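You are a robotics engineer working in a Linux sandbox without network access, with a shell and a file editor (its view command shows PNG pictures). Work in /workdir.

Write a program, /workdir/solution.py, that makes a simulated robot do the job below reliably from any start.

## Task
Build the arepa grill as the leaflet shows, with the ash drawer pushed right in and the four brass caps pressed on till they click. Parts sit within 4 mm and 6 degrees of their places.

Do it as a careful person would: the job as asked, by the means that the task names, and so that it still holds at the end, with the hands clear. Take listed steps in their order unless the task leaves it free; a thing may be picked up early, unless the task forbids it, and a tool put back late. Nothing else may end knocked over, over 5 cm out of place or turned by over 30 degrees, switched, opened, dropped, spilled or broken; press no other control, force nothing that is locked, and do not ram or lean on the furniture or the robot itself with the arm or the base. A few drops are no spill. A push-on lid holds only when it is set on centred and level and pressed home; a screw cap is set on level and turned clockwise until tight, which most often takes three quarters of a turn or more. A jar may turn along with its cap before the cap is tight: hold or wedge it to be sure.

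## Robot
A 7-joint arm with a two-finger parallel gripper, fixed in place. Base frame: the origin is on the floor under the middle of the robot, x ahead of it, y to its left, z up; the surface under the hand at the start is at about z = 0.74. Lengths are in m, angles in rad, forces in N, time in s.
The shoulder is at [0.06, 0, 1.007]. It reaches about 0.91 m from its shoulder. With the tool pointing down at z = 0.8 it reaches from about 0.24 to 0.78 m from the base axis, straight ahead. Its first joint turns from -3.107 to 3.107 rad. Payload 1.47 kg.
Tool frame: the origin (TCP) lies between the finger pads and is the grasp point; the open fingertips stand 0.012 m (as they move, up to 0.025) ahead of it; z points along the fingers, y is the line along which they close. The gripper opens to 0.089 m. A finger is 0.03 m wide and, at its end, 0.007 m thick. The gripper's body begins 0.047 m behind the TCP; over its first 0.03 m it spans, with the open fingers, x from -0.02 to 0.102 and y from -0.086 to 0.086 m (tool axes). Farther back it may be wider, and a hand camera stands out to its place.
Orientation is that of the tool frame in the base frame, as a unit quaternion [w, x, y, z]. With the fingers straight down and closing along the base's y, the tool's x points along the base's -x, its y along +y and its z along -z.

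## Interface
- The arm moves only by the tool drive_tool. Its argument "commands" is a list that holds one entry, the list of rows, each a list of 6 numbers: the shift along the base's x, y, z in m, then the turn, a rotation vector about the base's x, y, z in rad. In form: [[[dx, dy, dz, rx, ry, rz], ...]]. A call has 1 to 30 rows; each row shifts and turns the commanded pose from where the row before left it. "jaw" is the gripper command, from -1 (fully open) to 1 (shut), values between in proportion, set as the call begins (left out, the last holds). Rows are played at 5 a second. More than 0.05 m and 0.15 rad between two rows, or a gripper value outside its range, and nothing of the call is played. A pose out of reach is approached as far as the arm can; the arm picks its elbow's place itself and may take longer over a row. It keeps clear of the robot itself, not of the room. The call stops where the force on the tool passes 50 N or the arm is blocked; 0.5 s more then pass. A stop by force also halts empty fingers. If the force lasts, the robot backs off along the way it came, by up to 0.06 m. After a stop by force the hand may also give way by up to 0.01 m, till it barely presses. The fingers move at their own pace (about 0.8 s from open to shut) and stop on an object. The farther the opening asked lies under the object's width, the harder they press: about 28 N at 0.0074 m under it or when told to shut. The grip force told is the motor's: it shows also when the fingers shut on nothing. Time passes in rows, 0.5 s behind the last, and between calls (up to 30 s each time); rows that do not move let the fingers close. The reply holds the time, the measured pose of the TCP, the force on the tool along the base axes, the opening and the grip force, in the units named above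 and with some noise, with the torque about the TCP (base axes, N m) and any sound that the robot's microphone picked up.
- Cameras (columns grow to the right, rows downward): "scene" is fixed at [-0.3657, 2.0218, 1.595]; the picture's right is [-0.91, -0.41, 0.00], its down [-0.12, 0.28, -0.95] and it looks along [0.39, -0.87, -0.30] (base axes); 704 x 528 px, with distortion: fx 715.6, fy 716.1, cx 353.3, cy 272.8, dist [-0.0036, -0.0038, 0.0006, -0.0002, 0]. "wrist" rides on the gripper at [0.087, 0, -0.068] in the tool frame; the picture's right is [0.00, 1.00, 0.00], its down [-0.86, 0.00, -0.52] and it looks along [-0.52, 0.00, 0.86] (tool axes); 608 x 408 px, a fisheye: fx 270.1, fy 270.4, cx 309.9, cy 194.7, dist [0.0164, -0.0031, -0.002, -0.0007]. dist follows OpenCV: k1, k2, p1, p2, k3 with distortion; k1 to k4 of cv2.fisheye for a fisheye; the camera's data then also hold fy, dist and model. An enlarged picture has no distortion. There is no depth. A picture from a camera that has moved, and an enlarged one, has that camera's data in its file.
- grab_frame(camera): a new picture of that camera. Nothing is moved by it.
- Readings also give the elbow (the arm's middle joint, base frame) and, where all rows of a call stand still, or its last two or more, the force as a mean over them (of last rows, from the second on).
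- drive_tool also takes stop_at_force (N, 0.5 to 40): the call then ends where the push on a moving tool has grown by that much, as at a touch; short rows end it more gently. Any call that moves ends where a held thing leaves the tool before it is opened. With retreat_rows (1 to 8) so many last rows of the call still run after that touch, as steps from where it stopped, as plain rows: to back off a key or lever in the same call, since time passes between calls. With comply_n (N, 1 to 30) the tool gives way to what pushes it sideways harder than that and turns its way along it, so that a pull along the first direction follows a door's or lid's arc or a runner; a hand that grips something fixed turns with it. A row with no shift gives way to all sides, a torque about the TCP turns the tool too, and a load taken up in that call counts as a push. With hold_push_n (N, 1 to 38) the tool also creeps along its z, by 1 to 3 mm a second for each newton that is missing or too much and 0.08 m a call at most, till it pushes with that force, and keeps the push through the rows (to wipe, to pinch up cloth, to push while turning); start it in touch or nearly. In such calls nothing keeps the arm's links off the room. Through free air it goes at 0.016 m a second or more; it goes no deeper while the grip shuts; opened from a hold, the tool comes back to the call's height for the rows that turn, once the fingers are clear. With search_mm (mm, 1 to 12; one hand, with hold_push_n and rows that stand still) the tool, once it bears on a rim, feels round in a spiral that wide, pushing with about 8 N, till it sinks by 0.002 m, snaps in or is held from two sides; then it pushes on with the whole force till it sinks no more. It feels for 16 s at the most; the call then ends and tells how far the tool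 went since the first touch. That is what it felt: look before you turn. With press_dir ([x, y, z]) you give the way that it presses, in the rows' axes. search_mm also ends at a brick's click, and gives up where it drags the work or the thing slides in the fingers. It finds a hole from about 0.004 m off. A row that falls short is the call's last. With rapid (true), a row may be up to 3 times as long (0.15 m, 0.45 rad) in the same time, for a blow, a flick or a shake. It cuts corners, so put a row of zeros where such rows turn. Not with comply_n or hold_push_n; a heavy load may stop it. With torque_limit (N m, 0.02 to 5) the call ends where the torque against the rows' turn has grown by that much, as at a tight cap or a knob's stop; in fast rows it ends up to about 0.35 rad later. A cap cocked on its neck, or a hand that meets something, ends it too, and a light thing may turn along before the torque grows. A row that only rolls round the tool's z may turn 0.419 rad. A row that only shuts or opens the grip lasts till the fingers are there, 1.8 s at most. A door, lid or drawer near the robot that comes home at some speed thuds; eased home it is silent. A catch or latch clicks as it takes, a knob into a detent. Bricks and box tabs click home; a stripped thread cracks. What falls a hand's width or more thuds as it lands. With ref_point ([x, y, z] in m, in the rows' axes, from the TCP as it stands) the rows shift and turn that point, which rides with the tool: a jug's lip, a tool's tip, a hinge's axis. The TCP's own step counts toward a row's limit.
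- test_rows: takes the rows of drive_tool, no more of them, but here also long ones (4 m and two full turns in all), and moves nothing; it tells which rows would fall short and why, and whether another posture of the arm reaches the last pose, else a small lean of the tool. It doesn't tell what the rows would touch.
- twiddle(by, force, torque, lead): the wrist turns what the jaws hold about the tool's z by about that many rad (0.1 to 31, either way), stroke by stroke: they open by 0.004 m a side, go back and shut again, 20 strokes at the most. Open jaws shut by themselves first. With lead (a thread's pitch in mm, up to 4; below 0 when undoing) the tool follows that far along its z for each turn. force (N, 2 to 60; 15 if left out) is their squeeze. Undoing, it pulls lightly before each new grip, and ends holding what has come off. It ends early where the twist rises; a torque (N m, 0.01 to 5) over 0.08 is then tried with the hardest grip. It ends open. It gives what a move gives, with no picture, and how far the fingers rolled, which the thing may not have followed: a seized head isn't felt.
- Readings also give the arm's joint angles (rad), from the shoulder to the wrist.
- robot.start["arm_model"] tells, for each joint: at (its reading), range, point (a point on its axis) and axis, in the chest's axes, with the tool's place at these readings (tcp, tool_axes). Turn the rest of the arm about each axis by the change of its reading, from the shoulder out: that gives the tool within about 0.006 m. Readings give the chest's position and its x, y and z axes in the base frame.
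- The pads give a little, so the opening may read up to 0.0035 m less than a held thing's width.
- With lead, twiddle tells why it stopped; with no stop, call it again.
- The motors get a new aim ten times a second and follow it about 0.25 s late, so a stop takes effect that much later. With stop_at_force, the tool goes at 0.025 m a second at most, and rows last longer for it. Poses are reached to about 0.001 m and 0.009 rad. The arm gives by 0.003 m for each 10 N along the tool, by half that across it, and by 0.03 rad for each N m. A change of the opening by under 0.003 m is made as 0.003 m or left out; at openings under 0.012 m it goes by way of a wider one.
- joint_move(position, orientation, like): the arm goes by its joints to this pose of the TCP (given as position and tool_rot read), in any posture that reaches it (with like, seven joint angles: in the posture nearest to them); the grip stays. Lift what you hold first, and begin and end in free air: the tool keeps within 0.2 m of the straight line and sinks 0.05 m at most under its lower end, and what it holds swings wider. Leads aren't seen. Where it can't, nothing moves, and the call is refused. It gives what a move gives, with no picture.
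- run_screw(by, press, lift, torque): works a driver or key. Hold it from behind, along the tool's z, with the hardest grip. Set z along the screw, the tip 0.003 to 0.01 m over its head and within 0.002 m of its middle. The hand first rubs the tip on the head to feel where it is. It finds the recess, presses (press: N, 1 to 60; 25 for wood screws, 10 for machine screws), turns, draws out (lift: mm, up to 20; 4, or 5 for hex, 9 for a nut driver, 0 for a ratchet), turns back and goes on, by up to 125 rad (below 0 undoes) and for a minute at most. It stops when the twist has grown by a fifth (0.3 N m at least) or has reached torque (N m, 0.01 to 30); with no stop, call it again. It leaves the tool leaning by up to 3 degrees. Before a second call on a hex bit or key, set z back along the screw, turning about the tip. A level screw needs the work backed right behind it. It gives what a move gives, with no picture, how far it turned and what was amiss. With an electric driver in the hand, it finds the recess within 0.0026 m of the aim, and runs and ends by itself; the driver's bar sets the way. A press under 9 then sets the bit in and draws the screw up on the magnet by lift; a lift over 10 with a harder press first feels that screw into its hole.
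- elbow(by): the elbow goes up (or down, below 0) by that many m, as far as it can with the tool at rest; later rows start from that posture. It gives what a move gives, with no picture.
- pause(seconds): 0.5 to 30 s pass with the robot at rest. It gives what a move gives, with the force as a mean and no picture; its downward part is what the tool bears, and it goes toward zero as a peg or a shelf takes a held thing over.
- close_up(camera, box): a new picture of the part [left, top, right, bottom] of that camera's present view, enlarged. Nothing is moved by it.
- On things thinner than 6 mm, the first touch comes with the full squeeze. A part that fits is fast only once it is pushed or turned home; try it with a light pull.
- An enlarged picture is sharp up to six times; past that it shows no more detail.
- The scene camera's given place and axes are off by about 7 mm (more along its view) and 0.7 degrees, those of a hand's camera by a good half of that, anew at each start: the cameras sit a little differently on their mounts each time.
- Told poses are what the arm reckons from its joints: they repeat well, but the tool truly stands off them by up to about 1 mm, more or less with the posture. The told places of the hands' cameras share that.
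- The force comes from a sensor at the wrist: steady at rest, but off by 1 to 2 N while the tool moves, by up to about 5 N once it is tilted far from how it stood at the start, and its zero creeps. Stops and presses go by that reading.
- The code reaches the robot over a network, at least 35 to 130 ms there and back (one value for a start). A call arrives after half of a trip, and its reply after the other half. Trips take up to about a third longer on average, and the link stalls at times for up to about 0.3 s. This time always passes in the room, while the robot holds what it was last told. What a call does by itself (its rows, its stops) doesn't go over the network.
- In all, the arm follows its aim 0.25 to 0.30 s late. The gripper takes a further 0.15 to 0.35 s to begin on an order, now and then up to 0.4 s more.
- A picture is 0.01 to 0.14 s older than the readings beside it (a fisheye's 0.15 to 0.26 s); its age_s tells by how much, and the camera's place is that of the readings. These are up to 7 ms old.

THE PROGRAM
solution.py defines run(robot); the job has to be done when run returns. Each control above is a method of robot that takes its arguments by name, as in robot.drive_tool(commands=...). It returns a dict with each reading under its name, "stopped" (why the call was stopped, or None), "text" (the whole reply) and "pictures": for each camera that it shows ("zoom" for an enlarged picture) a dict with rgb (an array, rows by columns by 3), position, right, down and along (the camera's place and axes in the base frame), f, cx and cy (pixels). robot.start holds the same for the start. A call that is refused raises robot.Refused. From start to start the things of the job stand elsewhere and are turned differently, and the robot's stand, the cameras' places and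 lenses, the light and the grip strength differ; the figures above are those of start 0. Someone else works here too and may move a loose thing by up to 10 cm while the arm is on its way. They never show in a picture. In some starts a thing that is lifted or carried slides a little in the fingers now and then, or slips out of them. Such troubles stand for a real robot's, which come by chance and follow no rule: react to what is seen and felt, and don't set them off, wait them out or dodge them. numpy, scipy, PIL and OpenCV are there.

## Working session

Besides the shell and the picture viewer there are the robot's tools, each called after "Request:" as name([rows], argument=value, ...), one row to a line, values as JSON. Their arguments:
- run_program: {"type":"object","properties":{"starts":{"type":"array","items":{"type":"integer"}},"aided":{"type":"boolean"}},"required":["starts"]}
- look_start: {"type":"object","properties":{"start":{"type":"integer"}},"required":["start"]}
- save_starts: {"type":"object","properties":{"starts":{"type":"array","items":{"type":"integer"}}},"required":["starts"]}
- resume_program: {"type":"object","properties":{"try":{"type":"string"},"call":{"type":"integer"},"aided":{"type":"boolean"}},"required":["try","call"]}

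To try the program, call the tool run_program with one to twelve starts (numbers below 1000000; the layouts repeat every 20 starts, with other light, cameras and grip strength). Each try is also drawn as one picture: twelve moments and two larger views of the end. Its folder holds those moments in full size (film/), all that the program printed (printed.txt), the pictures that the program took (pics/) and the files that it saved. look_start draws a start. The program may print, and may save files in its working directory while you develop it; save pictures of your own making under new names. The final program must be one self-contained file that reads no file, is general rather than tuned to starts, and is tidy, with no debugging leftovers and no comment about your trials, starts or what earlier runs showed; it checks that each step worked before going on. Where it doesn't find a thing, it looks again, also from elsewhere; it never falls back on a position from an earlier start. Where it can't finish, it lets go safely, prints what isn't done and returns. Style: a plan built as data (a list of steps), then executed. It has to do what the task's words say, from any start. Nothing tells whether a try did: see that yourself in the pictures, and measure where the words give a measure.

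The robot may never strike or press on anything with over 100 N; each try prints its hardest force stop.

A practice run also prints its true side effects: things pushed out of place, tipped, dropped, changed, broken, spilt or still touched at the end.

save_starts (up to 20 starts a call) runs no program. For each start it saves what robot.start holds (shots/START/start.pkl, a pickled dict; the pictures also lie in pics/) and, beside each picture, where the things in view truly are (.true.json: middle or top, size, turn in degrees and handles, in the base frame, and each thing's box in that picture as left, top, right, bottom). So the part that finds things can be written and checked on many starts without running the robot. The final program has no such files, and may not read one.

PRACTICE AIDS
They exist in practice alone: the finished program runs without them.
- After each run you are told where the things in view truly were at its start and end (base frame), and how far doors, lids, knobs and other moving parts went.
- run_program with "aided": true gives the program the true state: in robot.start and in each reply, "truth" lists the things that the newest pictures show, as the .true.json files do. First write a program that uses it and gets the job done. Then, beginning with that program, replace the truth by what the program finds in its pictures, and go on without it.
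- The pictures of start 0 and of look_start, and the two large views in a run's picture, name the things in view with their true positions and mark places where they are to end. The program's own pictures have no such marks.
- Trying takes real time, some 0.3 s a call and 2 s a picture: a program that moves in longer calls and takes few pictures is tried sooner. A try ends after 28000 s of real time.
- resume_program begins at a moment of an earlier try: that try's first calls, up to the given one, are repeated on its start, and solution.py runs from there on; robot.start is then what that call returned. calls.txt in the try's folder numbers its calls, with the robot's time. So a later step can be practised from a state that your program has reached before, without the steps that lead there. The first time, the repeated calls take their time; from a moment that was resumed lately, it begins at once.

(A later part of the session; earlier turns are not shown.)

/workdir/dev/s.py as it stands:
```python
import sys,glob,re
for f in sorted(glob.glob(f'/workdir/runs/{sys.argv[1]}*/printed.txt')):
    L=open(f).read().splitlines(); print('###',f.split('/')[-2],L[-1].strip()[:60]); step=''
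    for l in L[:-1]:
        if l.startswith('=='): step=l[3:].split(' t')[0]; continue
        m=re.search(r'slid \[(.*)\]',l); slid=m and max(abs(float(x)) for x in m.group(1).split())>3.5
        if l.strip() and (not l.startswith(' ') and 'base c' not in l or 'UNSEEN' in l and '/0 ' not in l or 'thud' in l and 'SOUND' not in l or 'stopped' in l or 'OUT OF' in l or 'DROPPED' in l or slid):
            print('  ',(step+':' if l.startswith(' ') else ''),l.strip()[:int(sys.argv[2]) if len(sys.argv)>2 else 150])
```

```bash
cd /workdir && python dev/s.py 015 220
```

```text
### 015_start20 END c340 t629 cpu51 real1250 rss272
   finding: s2 c29 rack sup 0.25>0.25/968 UNSEEN d[2.0 0.1 0.0][0.0 0.0 -0.2]
   finding: s6 c35 holder sup 0.28>0.29/357 UNSEEN d[-8.4 -16.3 0.0][0.0 0.0 -0.0]
   base c37: c52 t107 at [599.5 86.9 770.4] F[-0.2 0.2 0.0] w79.6 stopped in row 1: the held thing left the tool; the commanded pose is now the measured one
   base c37: c68 t136 at [634.0 35.1 772.9] F[0.0 -0.5 -0.1] w70.0 stopped in row 10: the held thing left the tool; the commanded pose is now the measured one
   base c37: s27 c83 base sup 0.18>0.28/679 UNSEEN d[18.1 3.3 0.0][0.0 0.0 -0.0] vs truth [-69.7 -7.6 4.5] yaw 1.0 tilt 0
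   base c37: s28 c86 base sup 0.28>0.27/860 UNSEEN d[17.5 -3.9 0.0][0.0 0.0 -0.1] vs truth [-76.9 -7.8 4.5] yaw 0.9 tilt 0
   base c37: c127 t232 at [653.7 -2.3 773.3] F[-0.1 0.0 3.4] w73.6 stopped in row 4: the held thing left the tool; the commanded pose is now the measured one
   base c37: c128 t232 at [653.4 -3.4 772.4] F[-0.1 0.2 1.9] w66.8 stopped in row 3: the held thing left the tool; the commanded pose is now the measured one
   drawer 1 of 1 c306: c331 t611 at [331.4 82.8 904.8] F[-0.3 0.4 -2.2] w30.0 None  OUT OF REACH
    drawer 1 of 1: a pose is out of reach
   drawer 1 of 1 c331: c334 t617 at [331.3 83.0 904.8] F[-0.2 0.3 -2.3] w30.0 None  OUT OF REACH
    drawer 1 of 1: a pose is out of reach
   drawer 1 of 1 c334: c337 t623 at [331.8 83.3 902.4] F[-0.2 0.3 -2.3] w30.0 None  OUT OF REACH
    drawer 1 of 1: a pose is out of reach
   drawer 1 of 1 c337: c340 t629 at [332.5 82.5 902.2] F[-0.4 0.4 -2.1] w30.0 None  OUT OF REACH
    drawer 1 of 1: a pose is out of reach
    Not done: drawer 1 of 1, pushing in drawer 1, grate 1 of 1, bar 1 of 6, bar 2 of 6, bar 3 of 6, bar 4 of 6, bar 5 of 6, bar 6 of 6, cap 1 of 4, pressing on cap 1, cap 2 of 4, pressing on cap 2, cap 3 of 4, pressing on ca
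### 015_start21 END c528 t1017 cpu92 real2095 rss358
   finding: s2 c29 rack sup 0.26>0.26/950 UNSEEN d[1.7 0.6 0.0][0.0 0.0 0.2]
   finding: s6 c35 holder sup 0.38>0.38/360 UNSEEN d[18.8 5.2 0.0][0.0 0.0 0.2]
   base c37: c50 t107 at [530.8 -65.4 772.5] F[-1.5 -1.2 3.0] w72.4 stopped in row 4: the held thing left the tool; the commanded pose is now the measured one
   base c37: c51 t108 at [530.6 -66.9 770.6] F[0.0 0.1 0.0] w71.2 stopped in row 2: the held thing left the tool; the commanded pose is now the measured one
   base c37: c70 t141 at [609.7 -5.2 769.6] F[0.6 0.1 2.5] w74.4 stopped in row 4: the held thing left the tool; the commanded pose is now the measured one
   base c37: c71 t143 at [608.3 -7.9 770.3] F[-0.1 0.7 1.5] w70.5 stopped in row 4: the held thing left the tool; the commanded pose is now the measured one
   base c37: c103 t206 at [646.7 -48.3 770.1] F[0.5 -1.4 2.5] w70.9 stopped in row 10: the held thing left the tool; the commanded pose is now the measured one
   base c37: s38 c126 base sup 0.23>0.34/741 UNSEEN d[5.6 -6.3 0.0][0.0 0.0 14.4] vs truth [-44.5 -22.4 3.3] yaw -0.1 tilt 0
   base c37: c159 t302 at [704.6 -88.7 772.0] F[-1.6 -0.1 1.9] w68.8 stopped in row 5: the held thing left the tool; the commanded pose is now the measured one
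   base c37: c160 t303 at [704.7 -88.9 771.0] F[-0.1 -0.3 -0.2] w67.6 stopped in row 3: the held thing left the tool; the commanded pose is now the measured one
   base c37: c177 t331 at [680.6 -117.7 770.4] F[-0.6 -0.9 0.8] w69.9 stopped in row 4: the held thing left the tool; the commanded pose is now the measured one
   post 3 of 4 c237: s78 c244 post (held) sup 0.48>0.49>0.79/229 d[-0.8 -0.3 16.3][-0.3 0.3 -0.2] vs truth [-0.4 -0.2 -0.4] yaw 0.2 tilt 0 slid [-0.1 -0.1 15.9]
   bar 6 of 6 c461: s137 c468 bar (held) sup 0.66>0.63>0.68/92 d[0.9 -0.1 0.6][0.0 -0.4 0.0] vs truth [7.1 -28.3 29.8] yaw -0.0 tilt 11 slid [0.9 -29.3 30.4]
   cap 2 of 4 c497: c507 t986 at [608.1 -218.3 916.5] F[-0.3 -0.3 0.3] w0.0 stopped in row 10: the held thing left the tool; the commanded pose is now the measured one {'heard': 'thud'}
    cap 2 of 4: the arm was stopped on its way
   cap 2 of 4 c497: DROPPED cap c507 from [608.3 -218.3 888.5]
    Not done: cap 2 of 4, pressing on cap 2, cap 3 of 4, pressing on cap 3, cap 4 of 4, pressing on cap 4, withdrawing
### 015_start22 END c539 t1058 cpu87 real2326 rss461
   finding: s2 c29 rack sup 0.28>0.28/959 UNSEEN d[2.5 0.6 0.0][0.0 0.0 -0.4]
   finding: s5 c35 holder sup 0.40>0.35/373 UNSEEN d[-4.6 -3.9 0.0][0.0 0.0 0.2]
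   base c37: c66 t143 at [628.5 -21.8 771.8] F[0.2 0.5 -0.2] w70.4 stopped in row 4: the held thing left the tool; the commanded pose is now the measured one
   base c37: c109 t220 at [492.1 -84.9 770.8] F[-0.2 -0.3 1.7] w69.6 stopped in row 7: the held thing left the tool; the commanded pose is now the measured one
   base c37: c110 t221 at [491.6 -84.4 769.4] F[0.3 0.2 -0.3] w77.2 stopped in row 2: the held thing left the tool; the commanded pose is now the measured one
   base c37: c131 t257 at [505.5 -29.8 770.9] F[-0.4 -0.9 -0.3] w70.8 stopped in row 10: the held thing left the tool; the commanded pose is now the measured one
   base c37: c165 t317 at [595.5 -154.8 770.5] F[0.7 1.7 2.7] w71.6 stopped in row 8: the held thing left the tool; the commanded pose is now the measured one
   base c37: c166 t319 at [594.8 -155.9 770.7] F[-0.2 0.2 0.7] w70.0 stopped in row 4: the held thing left the tool; the commanded pose is now the measured one
    side panel 1 of 2: the side panel is not seen in its place
   side panel 1 of 2 c252: s72 c260 side panel (held) sup 0.73>0.74>0.74/105 d[-0.6 -0.4 0.4][-0.0 -0.5 0.1] vs truth [1.5 -1.6 4.0] yaw -0.5 tilt 1 slid [-3.0 0.4 4.4]
   bar 6 of 6 c437: s122 c447 bar (held) sup 0.73>0.75>0.75/108 d[0.4 0.2 0.2][-0.1 0.5 -0.0] vs truth [12.0 -27.5 30.1] yaw 0.5 tilt 11 slid [0.1 -29.8 30.3]
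### 015_start25 END c90 t175 cpu20 real333 rss283
   finding: s2 c29 rack sup 0.28>0.27/957 UNSEEN d[1.7 0.4 0.0][0.0 0.0 -0.3]
   finding: s5 c35 holder sup 0.28>0.29/343 UNSEEN d[5.9 -11.6 0.0][0.0 0.0 0.0]
   base c37: c67 t137 at [353.5 -226.1 787.8] F[-0.1 0.2 0.2] w0.0 stopped in row 2: the held thing left the tool; the commanded pose is now the measured one
    base: the arm was stopped on its way
   base c37: DROPPED cap c67 from [353.5 -226.1 759.8]
    Not done: base, post 1 of 4, post 2 of 4, post 3 of 4, post 4 of 4, side panel 1 of 2, side panel 2 of 2, end panel 1 of 2, end panel 2 of 2, clearing the drawer's lane, drawer 1 of 1, pushing in drawer 1, grate 1 of 1, 
### 015_start27 END c514 t976 cpu76 real2089 rss482
   finding: s2 c29 rack sup 0.27>0.26/999 UNSEEN d[2.5 1.1 0.0][0.0 0.0 -0.1]
   finding: s5 c35 holder sup 0.32>0.39/356 UNSEEN d[3.2 13.7 0.0][0.0 0.0 0.8]
   base c37: c86 t166 at [660.9 -152.3 771.8] F[0.0 -1.3 0.6] w67.3 stopped in row 3: the held thing left the tool; the commanded pose is now the measured one
   base c37: c108 t201 at [658.0 -140.4 773.9] F[-0.2 -0.6 2.2] w65.3 stopped in row 2: the held thing left the tool; the commanded pose is now the measured one
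   base c37: c109 t202 at [658.3 -139.4 772.5] F[-0.2 -0.1 -0.1] w69.9 stopped in row 2: the held thing left the tool; the commanded pose is now the measured one
   base c37: c131 t237 at [638.6 -114.6 773.3] F[2.9 0.1 1.6] w70.5 stopped in row 3: the held thing left the tool; the commanded pose is now the measured one
   base c37: c132 t238 at [638.5 -112.6 771.9] F[-0.3 -0.3 0.0] w70.5 stopped in row 4: the held thing left the tool; the commanded pose is now the measured one
   bar 6 of 6 c412: s109 c420 bar (held) sup 0.77>0.77>0.78/92 d[0.3 0.1 0.1][-0.1 -0.0 0.5] vs truth [2.5 -29.3 30.7] yaw -0.5 tilt 11 slid [0.4 -29.1 31.0]
### 015_start29 END c251 t466 cpu32 real991 rss280
   finding: s2 c29 rack sup 0.25>0.23/977 UNSEEN d[2.7 0.7 0.0][0.0 0.0 0.1]
   finding: s6 c35 holder sup 0.32>0.29/380 UNSEEN d[0.6 -4.8 0.0][0.0 0.0 0.1]
   end panel 1 of 2 c163: s45 c174 end panel (held) sup 0.81>0.84>0.82/103 d[-2.3 -0.5 0.4][-0.4 -0.2 0.0] vs truth [1.7 -0.5 5.1] yaw -0.1 tilt 0 slid [-4.3 -0.0 5.5]
    end panel 1 of 2: the end panel is not seen in its place
   end panel 1 of 2 c179: s49 c189 end panel (held) sup 0.82>0.86>0.86/105 d[-2.4 -0.5 -0.6][-0.3 -0.1 -0.0] vs truth [1.9 -0.5 2.9] yaw -0.3 tilt 1 slid [-4.4 -0.2 2.3]
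   drawer 1 of 1 c221: c229 t431 at [625.7 -547.4 824.2] F[-0.8 0.0 -0.4] w0.0 stopped in row 8: the held thing left the tool; the commanded pose is now the measured one
    drawer 1 of 1: the arm was stopped on its way
   drawer 1 of 1 c221: DROPPED drawer c229 from [673.1 -485.5 792.2]
    Not done: drawer 1 of 1, pushing in drawer 1, grate 1 of 1, bar 1 of 6, bar 2 of 6, bar 3 of 6, bar 4 of 6, bar 5 of 6, bar 6 of 6, cap 1 of 4, pressing on cap 1, cap 2 of 4, pressing on cap 2, cap 3 of 4, pressing on ca
### 015_start32 END c437 t864 cpu76 real1911 rss462
   finding: s2 c29 rack sup 0.25>0.24/954 UNSEEN d[3.4 2.3 0.0][0.0 0.0 -0.6]
   finding: s6 c35 holder sup 0.33>0.33/369 UNSEEN d[-22.9 -2.0 0.0][0.0 0.0 -0.2]
   base c37: c57 t116 at [642.4 -58.3 769.8] F[-3.0 -0.4 0.7] w79.2 stopped in row 3: the held thing left the tool; the commanded pose is now the measured one
    grate 1 of 1: the grate is not seen in its place
   bar 6 of 6 c342: s95 c350 bar (held) sup 0.77>0.77>0.78/132 d[0.0 0.2 -0.2][-0.1 0.1 0.4] vs truth [5.5 -31.4 30.5] yaw -0.5 tilt 11 slid [1.4 -31.6 30.4]
### 015_start33 END c411 t795 cpu60 real1540 rss264
   finding: s2 c27 rack sup 0.25>0.24/987 UNSEEN d[3.3 0.3 0.0][0.0 0.0 -0.4]
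   finding: s5 c33 holder sup 0.29>0.31/381 UNSEEN d[-14.6 -5.2 0.0][0.0 0.0 0.2]
   base c35: c114 t232 at [738.2 -22.0 771.5] F[-0.3 0.3 2.3] w65.9 stopped in row 3: the held thing left the tool; the commanded pose is now the measured one
   base c35: c149 t297 at [715.6 6.4 771.9] F[-0.4 0.2 2.3] w69.1 stopped in row 4: the held thing left the tool; the commanded pose is now the measured one
   base c35: c150 t298 at [715.6 5.6 770.7] F[0.0 -0.4 -0.4] w71.5 stopped in row 3: the held thing left the tool; the commanded pose is now the measured one
   base c35: c171 t333 at [665.0 32.4 772.3] F[-1.4 1.6 2.9] w73.3 stopped in row 8: the held thing left the tool; the commanded pose is now the measured one
   base c35: c172 t334 at [665.4 32.5 771.4] F[0.2 -0.5 -0.2] w70.4 stopped in row 3: the held thing left the tool; the commanded pose is now the measured one
   base c35: c191 t366 at [669.7 -42.6 773.2] F[0.7 -0.1 0.9] w65.9 stopped in row 6: the held thing left the tool; the commanded pose is now the measured one
   drawer 1 of 1 c375: c402 t772 at [331.7 -108.4 852.2] F[-0.1 -0.3 -3.3] w30.1 None  OUT OF REACH
    drawer 1 of 1: a pose is out of reach
   drawer 1 of 1 c402: c405 t779 at [329.2 -109.0 850.2] F[-0.2 -0.1 -3.5] w30.1 None  OUT OF REACH
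    drawer 1 of 1: a pose is out of reach
   drawer 1 of 1 c405: c408 t787 at [331.8 -109.6 848.3] F[-0.1 -0.1 -3.3] w30.1 None  OUT OF REACH
    drawer 1 of 1: a pose is out of reach
   drawer 1 of 1 c408: c411 t795 at [331.1 -108.9 852.1] F[-0.2 0.0 -3.3] w30.1 None  OUT OF REACH
    drawer 1 of 1: a pose is out of reach
    Not done: drawer 1 of 1, pushing in drawer 1, grate 1 of 1, bar 1 of 6, bar 2 of 6, bar 3 of 6, bar 4 of 6, bar 5 of 6, bar 6 of 6, cap 1 of 4, pressing on cap 1, cap 2 of 4, pressing on cap 2, cap 3 of 4, pressing on ca
### 015_start34 END c75 t144 cpu18 real289 rss275
   finding: s2 c29 rack sup 0.26>0.27/956 UNSEEN d[2.1 0.9 0.0][0.0 0.0 -0.2]
   finding: s6 c35 holder sup 0.34>0.36/364 UNSEEN d[0.6 20.3 0.0][0.0 0.0 -0.3]
   base c37: c54 t112 at [350.5 9.8 797.8] F[0.0 0.3 -0.3] w0.0 stopped in row 12: the held thing left the tool; the commanded pose is now the measured one
    base: the arm was stopped on its way
   base c37: DROPPED cap c54 from [350.5 10.0 769.8]
    Not done: base, post 1 of 4, post 2 of 4, post 3 of 4, post 4 of 4, side panel 1 of 2, side panel 2 of 2, end panel 1 of 2, end panel 2 of 2, clearing the drawer's lane, drawer 1 of 1, pushing in drawer 1, grate 1 of 1, 
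### 015_start35 END c500 t950 cpu72 real2084 rss449
   finding: s2 c29 rack sup 0.27>0.28/938 UNSEEN d[2.0 0.1 0.0][0.0 0.0 -0.2]
   finding: s6 c35 holder sup 0.36>0.37/379 UNSEEN d[-20.5 5.0 0.0][0.0 0.0 0.0]
   base c37: c81 t161 at [616.0 36.4 772.6] F[-1.6 0.0 1.3] w65.5 stopped in row 3: the held thing left the tool; the commanded pose is now the measured one
   base c37: c129 t241 at [612.0 150.1 771.5] F[1.3 -4.1 2.8] w69.6 stopped in row 10: the held thing left the tool; the commanded pose is now the measured one
    grate 1 of 1: the grate is not seen in its place
   bar 6 of 6 c413: s115 c421 bar (held) sup 0.81>0.84>0.83/121 d[-1.1 0.3 -0.4][-0.1 -0.3 -0.0] vs truth [-12.1 -27.6 30.9] yaw 0.5 tilt 11 slid [-0.1 -29.9 30.4]
   cap 3 of 4 c470: c477 t914 at [509.6 -130.5 781.2] F[-1.1 -0.9 1.8] w0.0 stopped in row 3: the held thing left the tool; the commanded pose is now the measured one
   cap 3 of 4 c470: s127 c479 cap (held) sup 0.18>0.18>0.00/41 UNSEEN d[-0.1 0.1 -0.1][0.1 0.8 -0.1]
    cap 3 of 4: the cap is not seen in the fingers
   cap 3 of 4 c470: DROPPED cap c479 from [567.0 194.4 897.1]
    Not done: cap 3 of 4, pressing on cap 3, cap 4 of 4, pressing on cap 4, withdrawing
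### 015_start36 END c600 t1196 cpu90 real2464 rss459
   finding: s2 c29 rack sup 0.26>0.26/956 UNSEEN d[2.0 0.6 0.0][0.0 0.0 -0.4]
   finding: s5 c35 holder sup 0.39>0.39/369 UNSEEN d[-3.7 -3.6 0.0][0.0 0.0 -0.1]
   base c37: c119 t239 at [566.1 -14.9 772.2] F[-3.1 -0.7 3.4] w72.4 stopped in row 2: the held thing left the tool; the commanded pose is now the measured one
   base c37: c120 t240 at [566.1 -13.3 771.3] F[-0.6 0.1 0.1] w69.6 stopped in row 3: the held thing left the tool; the commanded pose is now the measured one
   base c37: c152 t303 at [539.9 -71.5 773.7] F[-4.4 -0.6 4.2] w68.4 stopped in row 7: the held thing left the tool; the commanded pose is now the measured one
   base c37: c153 t304 at [542.3 -70.3 772.7] F[-0.6 0.1 -0.1] w69.6 stopped in row 2: the held thing left the tool; the commanded pose is now the measured one
   base c37: c169 t330 at [520.9 39.4 771.4] F[-1.1 0.9 2.7] w72.4 stopped in row 2: the held thing left the tool; the commanded pose is now the measured one
   base c37: c170 t331 at [520.0 40.4 770.2] F[-0.8 0.5 0.3] w80.0 stopped in row 3: the held thing left the tool; the commanded pose is now the measured one
    side panel 1 of 2: the side panel is not seen in its place
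   side panel 1 of 2 c298: s81 c306 side panel (held) sup 0.67>0.72>0.71/86 d[-0.1 -0.2 0.4][0.1 -0.4 0.3] vs truth [-0.1 0.0 7.7] yaw 0.1 tilt 2 slid [-0.2 -0.4 8.1]
   bar 6 of 6 c497: s133 c507 bar (held) sup 0.76>0.76>0.76/133 d[0.6 -0.5 0.4][0.2 0.1 0.3] vs truth [15.2 -24.1 30.3] yaw -1.4 tilt 11 slid [1.9 -29.0 30.7]
### 015_start38 END c517 t961 cpu82 real1993 rss350
   finding: s2 c27 rack sup 0.26>0.27/953 UNSEEN d[3.4 -0.9 0.0][0.0 0.0 -0.1]
   finding: s5 c33 holder sup 0.32>0.28/344 UNSEEN d[6.4 -8.2 0.0][0.0 0.0 0.7]
    base: the fingers did not close on the part
   base c53: s18 c58 cap sup 0.17>0.18/63 UNSEEN d[-11.6 -4.6 0.0][0.0 0.0 2.8]
   base c53: s22 c63 cap sup 0.20>0.16/60 UNSEEN d[4.9 -2.6 0.0][0.0 0.0 -1.1]
   base c53: c109 t207 at [724.3 50.0 772.0] F[0.4 -0.1 0.6] w71.3 stopped in row 5: the held thing left the tool; the commanded pose is now the measured one
   base c53: c152 t283 at [725.5 -25.0 773.3] F[-1.1 -0.1 2.4] w65.3 stopped in row 3: the held thing left the tool; the commanded pose is now the measured one
   base c53: c175 t319 at [696.9 -57.9 774.2] F[-5.3 0.3 5.7] w61.2 stopped in row 4: the held thing left the tool; the commanded pose is now the measured one
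   base c53: c198 t354 at [652.8 -91.0 772.7] F[1.4 -0.4 2.3] w70.8 stopped in row 4: the held thing left the tool; the commanded pose is now the measured one
   base c53: c199 t355 at [651.8 -91.2 773.7] F[0.2 0.2 -0.2] w70.5 stopped in row 2: the held thing left the tool; the commanded pose is now the measured one
   base c53: c219 t384 at [609.1 -107.4 772.2] F[1.4 0.7 0.9] w69.6 stopped in row 6: the held thing left the tool; the commanded pose is now the measured one
   end panel 2 of 2 c346: s103 c355 end panel (held) sup 0.85>0.81>0.90/97 d[-2.4 -0.2 -1.6][0.4 -0.4 -0.5] vs truth [1.4 0.7 3.8] yaw 0.5 tilt 0 slid [-4.2 -0.3 2.2]
   grate 1 of 1 c418: s120 c427 grate (held) sup 0.72>0.84>0.83/441 d[0.5 -0.1 3.8][0.1 -0.2 -0.5] vs truth [-0.1 0.2 1.7] yaw 0.6 tilt 0 slid [0.4 0.1 5.5]
    grate 1 of 1: the grate is not seen in its place
    bar 6 of 6: there is no grip for the bar
    bar 6 of 6: there is no grip for the bar
    bar 6 of 6: there is no grip for the bar
    bar 6 of 6: there is no grip for the bar
    Not done: bar 6 of 6, cap 1 of 4, pressing on cap 1, cap 2 of 4, pressing on cap 2, cap 3 of 4, pressing on cap 3, cap 4 of 4, pressing on cap 4, withdrawing
```

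```bash
cd /workdir && cat src/10_geom.py src/20_models.py
```

```text
"""Builds the arepa grill.

The hand camera surveys the bench, and solid models of the kit's parts are fitted to the edges in
its pictures. The steps of the leaflet are listed in PLAN; each is carried out, checked by sight or
by feel, and tried again where the check fails. Poses are 4 x 4 matrices, lengths are in metres,
except in the parts' models, which are written in millimetres.
"""
import itertools
from collections import namedtuple
from functools import lru_cache

import cv2
import numpy as np
from scipy import ndimage, optimize, sparse
from scipy.sparse import csgraph
from scipy.spatial import ConvexHull
from scipy.spatial.transform import Rotation

MM = 0.001
DEG = np.pi / 180


# ---------------------------------------------------------------------------------------- poses

def shift(x=0.0, y=0.0, z=0.0):
    pose = np.eye(4)
    pose[:3, 3] = x, y, z
    return pose


def turn(x=0.0, y=0.0, z=0.0):
    pose = np.eye(4)
    pose[:3, :3] = cv2.Rodrigues(np.array([x, y, z], float))[0]
    return pose


def twist(six):
    return shift(*six[:3]) @ turn(*six[3:6])


def flat(x, y, z, yaw):
    return shift(x, y, z) @ turn(z=yaw)


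def inv(pose):
    return np.linalg.inv(pose)


def apply(pose, points):
    return np.asarray(points, float) @ pose[:3, :3].T + pose[:3, 3]


def wrap(angle, period=2 * np.pi):
    return (angle + period / 2) % period - period / 2


def yaw_of(pose):
    return np.arctan2(pose[1, 0], pose[0, 0])


def tilt_of(pose):
    return np.arccos(np.clip(pose[2, 2], -1, 1))


def unit(vectors):
    return vectors / np.maximum(np.linalg.norm(vectors, axis=-1, keepdims=True), 1e-12)


def step_between(start, end):
    """The shift and the turn, along the base's axes, that lead from one pose to another."""
    spin = Rotation.from_matrix(end[:3, :3] @ start[:3, :3].T).as_rotvec()
    return np.r_[end[:3, 3] - start[:3, 3], spin]


def stepped(pose, step):
    moved = turn(*step[3:]) @ pose
    moved[:3, 3] = pose[:3, 3] + step[:3]
    return moved


def apart(one, other):
    """The distance and the angle between two poses."""
    step = step_between(one, other)
    return np.linalg.norm(step[:3]), np.linalg.norm(step[3:])


# --------------------------------------------------------------------------------------- solids

def box(x, y, z):
    """The corners of a box; each side is a (from, to) pair or a half width."""
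    spans = [(-side, side) if np.isscalar(side) else side for side in (x, y, z)]
    return np.array(list(itertools.product(*spans)), float)


def lathe(*rings, sides=24):
    """The corners of a solid that is round about z; each ring is (radius, height)."""
    angles = np.arange(sides) * 2 * np.pi / sides
    return np.array([(r * np.cos(a), r * np.sin(a), z) for r, z in rings for a in angles])


def mirrored(solids, axes):
    for axis in axes:
        solids = solids + [s * np.where(np.arange(3) == "xyz".index(axis), -1, 1) for s in solids]
    return solids


class Shape:
    """A union of convex solids, each given by its corners in millimetres. The edges of the fillers are
    too regular or too shiny to go by in a picture; they only hide what lies behind them."""

    def __init__(self, solids, fillers=()):
        self.solids, self.traced = [solid * MM for solid in (*solids, *fillers)], len(solids)
        self.corners = np.vstack(self.solids)
        planes, edges, sides, creases, self.first_plane = [], [], [], [], []
        first_corner = 0
        for number, solid in enumerate(self.solids):
            hull = ConvexHull(solid)
            same = np.abs(hull.equations[:, None] - hull.equations[None]).max(axis=2) < 1e-6
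            kept, face = np.unique(same.argmax(axis=1), return_inverse=True)
            for i, k in itertools.product(range(len(face)), range(3)):
                j = hull.neighbors[i, k]
                if i < j and face[i] != face[j] and number < self.traced:
                    edges.append(first_corner + np.delete(hull.simplices[i], k))
                    sides.append((len(planes) + face[i], len(planes) + face[j]))
                    creases.append(hull.equations[i, :3] @ hull.equations[j, :3] < 0.9)
            self.first_plane.append(len(planes))
            planes.extend(hull.equations[kept])
            first_corner += len(solid)
        self.planes, self.edges, self.sides, self.creases = map(np.array, (planes, edges, sides, creases))
        self.middle = (self.corners.min(axis=0) + self.corners.max(axis=0)) / 2
        self.radius = np.linalg.norm(self.corners - self.middle, axis=1).max()

    def beside(self, points, margin):
        """Which points lie within a margin of the shape's bounding box."""
        return (np.abs(points - self.middle) < np.ptp(self.corners, axis=0) / 2 + margin).all(axis=1)

    def distance(self, points):
        """About how far each point lies outside the shape; below zero inside it."""
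        heights = points @ self.planes[:, :3].T + self.planes[:, 3]
        return np.maximum.reduceat(heights, self.first_plane, axis=1).min(axis=1)

    @lru_cache(maxsize=64)
    def skin(self, spacing):
        """Points spread over the shape's surface."""
        points = []
        for solid in self.solids:
            for a, b, c in solid[ConvexHull(solid).simplices]:
                n = int(max(np.linalg.norm([b - a, c - b, a - c], axis=1)) / spacing) + 1
                points += [(i * a + j * b + (n - i - j) * c) / n for i in range(n + 1) for j in range(n + 1 - i)]
        points = np.array(points)
        return points[np.unique(np.floor(points / spacing), axis=0, return_index=True)[1]]

    def cast(self, eye, rays):
        """How far each unit ray from the eye runs to the shape, and the normal that it meets."""
        depth, normal = np.full(len(rays), np.inf), np.zeros((len(rays), 3))
        near = np.flatnonzero(np.linalg.norm(np.cross(rays, self.middle - eye), axis=1) < self.radius)
        if len(near):
            slope = rays[near] @ self.planes[:, :3].T
            slope[np.abs(slope) < 1e-12] = 1e-12
            run = -(self.planes[:, :3] @ eye + self.planes[:, 3]) / slope
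            inward = np.where(slope < 0, run, -np.inf)
            enter = np.maximum.reduceat(inward, self.first_plane, axis=1)
            leave = np.minimum.reduceat(np.where(slope > 0, run, np.inf), self.first_plane, axis=1)
            depth[near] = np.where((enter < leave) & (enter > 0), enter, np.inf).min(axis=1)
            normal[near] = self.planes[(inward == depth[near, None]).argmax(axis=1), :3]
        return depth, normal

    def edge_samples(self, eye, spacing):
        """Places along the outlines and creases that face the eye: edge numbers and fractions."""
        facing = (self.planes[:, :3] @ eye + self.planes[:, 3] > 0)[self.sides]
        chosen = np.flatnonzero((facing[:, 0] != facing[:, 1]) | (facing.all(axis=1) & self.creases))
        ends = self.corners[self.edges[chosen]]
        counts = np.round(np.linalg.norm(ends[:, 1] - ends[:, 0], axis=1) / spacing + 0.25).astype(int)
        fractions = [(np.arange(n) + 0.5) / max(n, 1) for n in counts]
        return np.repeat(chosen, counts), np.concatenate(fractions)

# ------------------------------------------------------------------- the kit, in millimetres

SOCKET_X, SOCKET_Y, SOCKET_TOP, PLATE_TOP, STOP_Y, RAIL_X = 105, 70, 34, 12, 65.5, 79.4
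TENON, POST_TOP, PEG_TOP = 20, 115, 123
PANEL_TOP, NOTCH_FLOOR, LEDGE_TOP = 94, 84, 28
NOTCHES, CRADLES = [30 * k - 75 for k in range(6)], [28 * k - 70 for k in range(6)]
KNOB_Y, DRAWER_FRONT, DRAWER_BACK, DRAWER_RIM = -68, -45, 79, 16.9
CAP_TOP = 18
RACK_SOCKETS, POST_ROW, RACK_SLOTS = -124, (-81, -27, 27, 81), (-27.5, 26, 79.5, 129.5)


def base_solids():
    wall = np.vstack([box(11, (7, 11), (PLATE_TOP, 32.5)), box(11, (8.4, 11), (32.5, SOCKET_TOP))])
    socket = [apply(flat(SOCKET_X, SOCKET_Y, 0, k * 90 * DEG), wall) for k in range(4)]
    rail = np.vstack([box((RAIL_X - 3.6, RAIL_X + 3.6), (-70, 62), (PLATE_TOP, 20)), box((82, 83), (-87, -70), (PLATE_TOP, 20))])
    stop = box(60, (STOP_Y - 2.5, STOP_Y + 2.5), (PLATE_TOP, 22))
    return [box(124.8, 89.7, (8, PLATE_TOP)), stop, *mirrored([rail], "x"), *mirrored(socket, "xy")]


def post_solids():
    rib = np.vstack([box((2, 11), (2, 11), (TENON, 110)), box((4.2, 11), (4.2, 11), (110, POST_TOP))])
    peg = lathe((4, POST_TOP), (4, PEG_TOP - 1), (3, PEG_TOP), sides=16)
    return [*mirrored([rib], "xy"), box(4, 4, (TENON, POST_TOP)), box(6.7, 6.7, (0, TENON)), peg]


def sheet_solid(half_length, top):
    return np.vstack([box(half_length - 3, 1.5, (0, 3)), box(half_length, 1.5, (3, top))])


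def side_solids():
    feet = np.r_[-99.5, np.add.outer(NOTCHES, [-5.5, 5.5]).ravel(), 99.5].reshape(-1, 2)
    tops = np.r_[-99.5, np.add.outer(NOTCHES, [-7.2, 7.2]).ravel(), 99.5].reshape(-1, 2)
    teeth = [np.vstack([box(tuple(foot), 1.5, (NOTCH_FLOOR, 91.5)), box(tuple(top), 1.5, (91.5, PANEL_TOP))])
             for foot, top in zip(feet, tops)]
    return [sheet_solid(99.5, NOTCH_FLOOR), *teeth]


def drawer_solids():
    length, wall = (DRAWER_FRONT, DRAWER_BACK), (3, DRAWER_RIM)
    walls = [box(74.8, (DRAWER_FRONT + 0.2, DRAWER_FRONT + 2.8), wall), box(74.8, (DRAWER_BACK - 2.8, DRAWER_BACK - 0.2), wall),
             *mirrored([box((72.2, 74.8), (DRAWER_FRONT + 0.2, DRAWER_BACK - 0.2), wall)], "x")]
    knob = np.vstack([box(15 - x, 11 - y, 8.7 - z) for x, y, z in ((0, 3, 3), (3, 0, 3), (3, 3, 0), (1.2, 1.2, 1.2))])
    return [*walls, box(75, length, (0, 3)), knob + (0, KNOB_Y, 10.3), box(4, (-58, DRAWER_FRONT), (7, 13))]


def grate_solids():
    frame = [*mirrored([box((99, 101.8), 56, (0, 20.5))], "x"), *mirrored([box(101.8, (53, 56), (0, 20.5))], "y")]
    return [*frame, box(5.8, 53, (37.5, 43)), *mirrored([box(5.8, (50, 53), (0, 40))], "y")]


def bar_solids():
    rod = lathe((4.2, -79.9), (5.03, -79.1), (5.03, 79.1), (4.2, 79.9))
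    collar = lathe((5, 73.3), (7.5, 75.4), (7.5, 77.2), sides=16)
    return [solid[:, [0, 2, 1]] for solid in (rod, *mirrored([collar], "z"))]


def holder_solids():
    spans = np.r_[-84, np.add.outer(CRADLES, [-5.8, 5.8]).ravel(), 84].reshape(-1, 2)
    return [box(87.5, 67.5, (0, 10)), *mirrored([box(tuple(span), (39.8, 49.6), (10, 26)) for span in spans], "y")]


def rack_fittings():
    sockets = [apply(flat(RACK_SOCKETS, y, 0, k * 90 * DEG), box(14, (8.3, 14), (10, 32.5))) for y in POST_ROW for k in range(4)]
    slots = [block + (x, 5.5, 0) for x, middle in zip(RACK_SLOTS, (45.5, 45.5, 70.5, 70.5))
             for block in mirrored([box((2, 8.5), (middle - 11, middle + 11), (10, 27))], "xy")]
    return sockets + slots


def cap_solids():
    dome = [(19.33 * np.sin(a), 19.33 * np.cos(a) - 1.33) for a in np.linspace(46.4, 6, 4) * DEG]
    return [lathe((14, 0), *dome, sides=20)]


SHAPES = {
    "base": Shape(base_solids()),
    "post": Shape(post_solids()),
    "side panel": Shape(side_solids()),
    "end panel": Shape([sheet_solid(64.5, PANEL_TOP), box(40, 9.5, (24.5, LEDGE_TOP))]),
    "drawer": Shape(drawer_solids()),
    "grate": Shape(grate_solids(), [box((14 * k - 3.1, 14 * k + 3.1), 56, (0, 2.5)) for k in range(-6, 7)]),
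    "bar": Shape(bar_solids()),
    "cap": Shape(cap_solids()),
    "rack": Shape([box(154, 115, (0, 10))], rack_fittings()),
    "holder": Shape(holder_solids()),
}


def part_pose(x, y, z, yaw=0):
    return flat(x * MM, y * MM, z * MM, yaw * DEG)


# Where the parts stand in the rack and lie in the bar holder when the kit is unpacked.
PACKED = {
    "rack": [*(("post", part_pose(RACK_SOCKETS, y, 12)) for y in POST_ROW),
             *((name, part_pose(x, 6, 10, 90)) for name, x in zip(["end panel"] * 2 + ["side panel"] * 2, RACK_SLOTS))],
    "holder": [("bar", part_pose(x, 0, 25)) for x in CRADLES],
}

# The turns, in degrees, after which a thing has about the same outline.
LOOKALIKES = {"base": [0, 180], "rack": [0, 180], "holder": [0, 90]}

FINGER_REACH = ([0, 8, 31, 45, 67, 89], [24.5, 25, 25, 23.5, 19.5, 12])


def fingertip(opening):
    """How far the fingertips stand ahead of the TCP."""
    return np.interp(opening / MM, *FINGER_REACH) * MM


@lru_cache(maxsize=None)
def finger_shape(opening):
    """The fingers and the front of the gripper's body, in the tool's axes."""
    inner, tip = opening / MM / 2 - 0.3, fingertip(opening) / MM + 0.5
    pad = box(15.5, (inner, inner + 7.6), (tip - 42, tip))
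    back = box(9.5, (inner + 6, inner + 14), (tip - 50, tip - 13))
    links = np.vstack([box(16, (inner + 4, inner + 19), (tip - 54, tip - 42)), box(17, (10, 54 + 0.7 * inner), (-55, -44))])
    return Shape(mirrored([pad, back, links], "y") + [box(21, 55, (-77, -47))])


@lru_cache(maxsize=None)
def hand_points(opening):
    """Points on the surface of the hand, and how much room each one needs, in the tool's axes."""
    rear = Shape([np.vstack([box(21, 55, (-77, -47)), lathe((40, -135))]), lathe((46, -230), (40, -135)),
                  box((-58, -36), 17, (-122, -80)), box((72, 106), 15, (-94, -56))])
    points = np.vstack([finger_shape(opening).skin(4 * MM), rear.skin(8 * MM)])
    return points, np.interp(points[:, 2], [-45 * MM, -15 * MM], [5 * MM, 0])


def loaded_shape(name, load):
    """A thing's shape, with the (name, pose) parts that it carries."""
    solids, fillers = [], []
    for part, pose in [(name, np.eye(4)), *load]:
        traced = 0 if part == "bar" != name else SHAPES[part].traced
        placed = [apply(pose, solid) / MM for solid in SHAPES[part].solids]
        solids, fillers = solids + placed[:traced], fillers + placed[traced:]
    return Shape(solids, fillers)
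```

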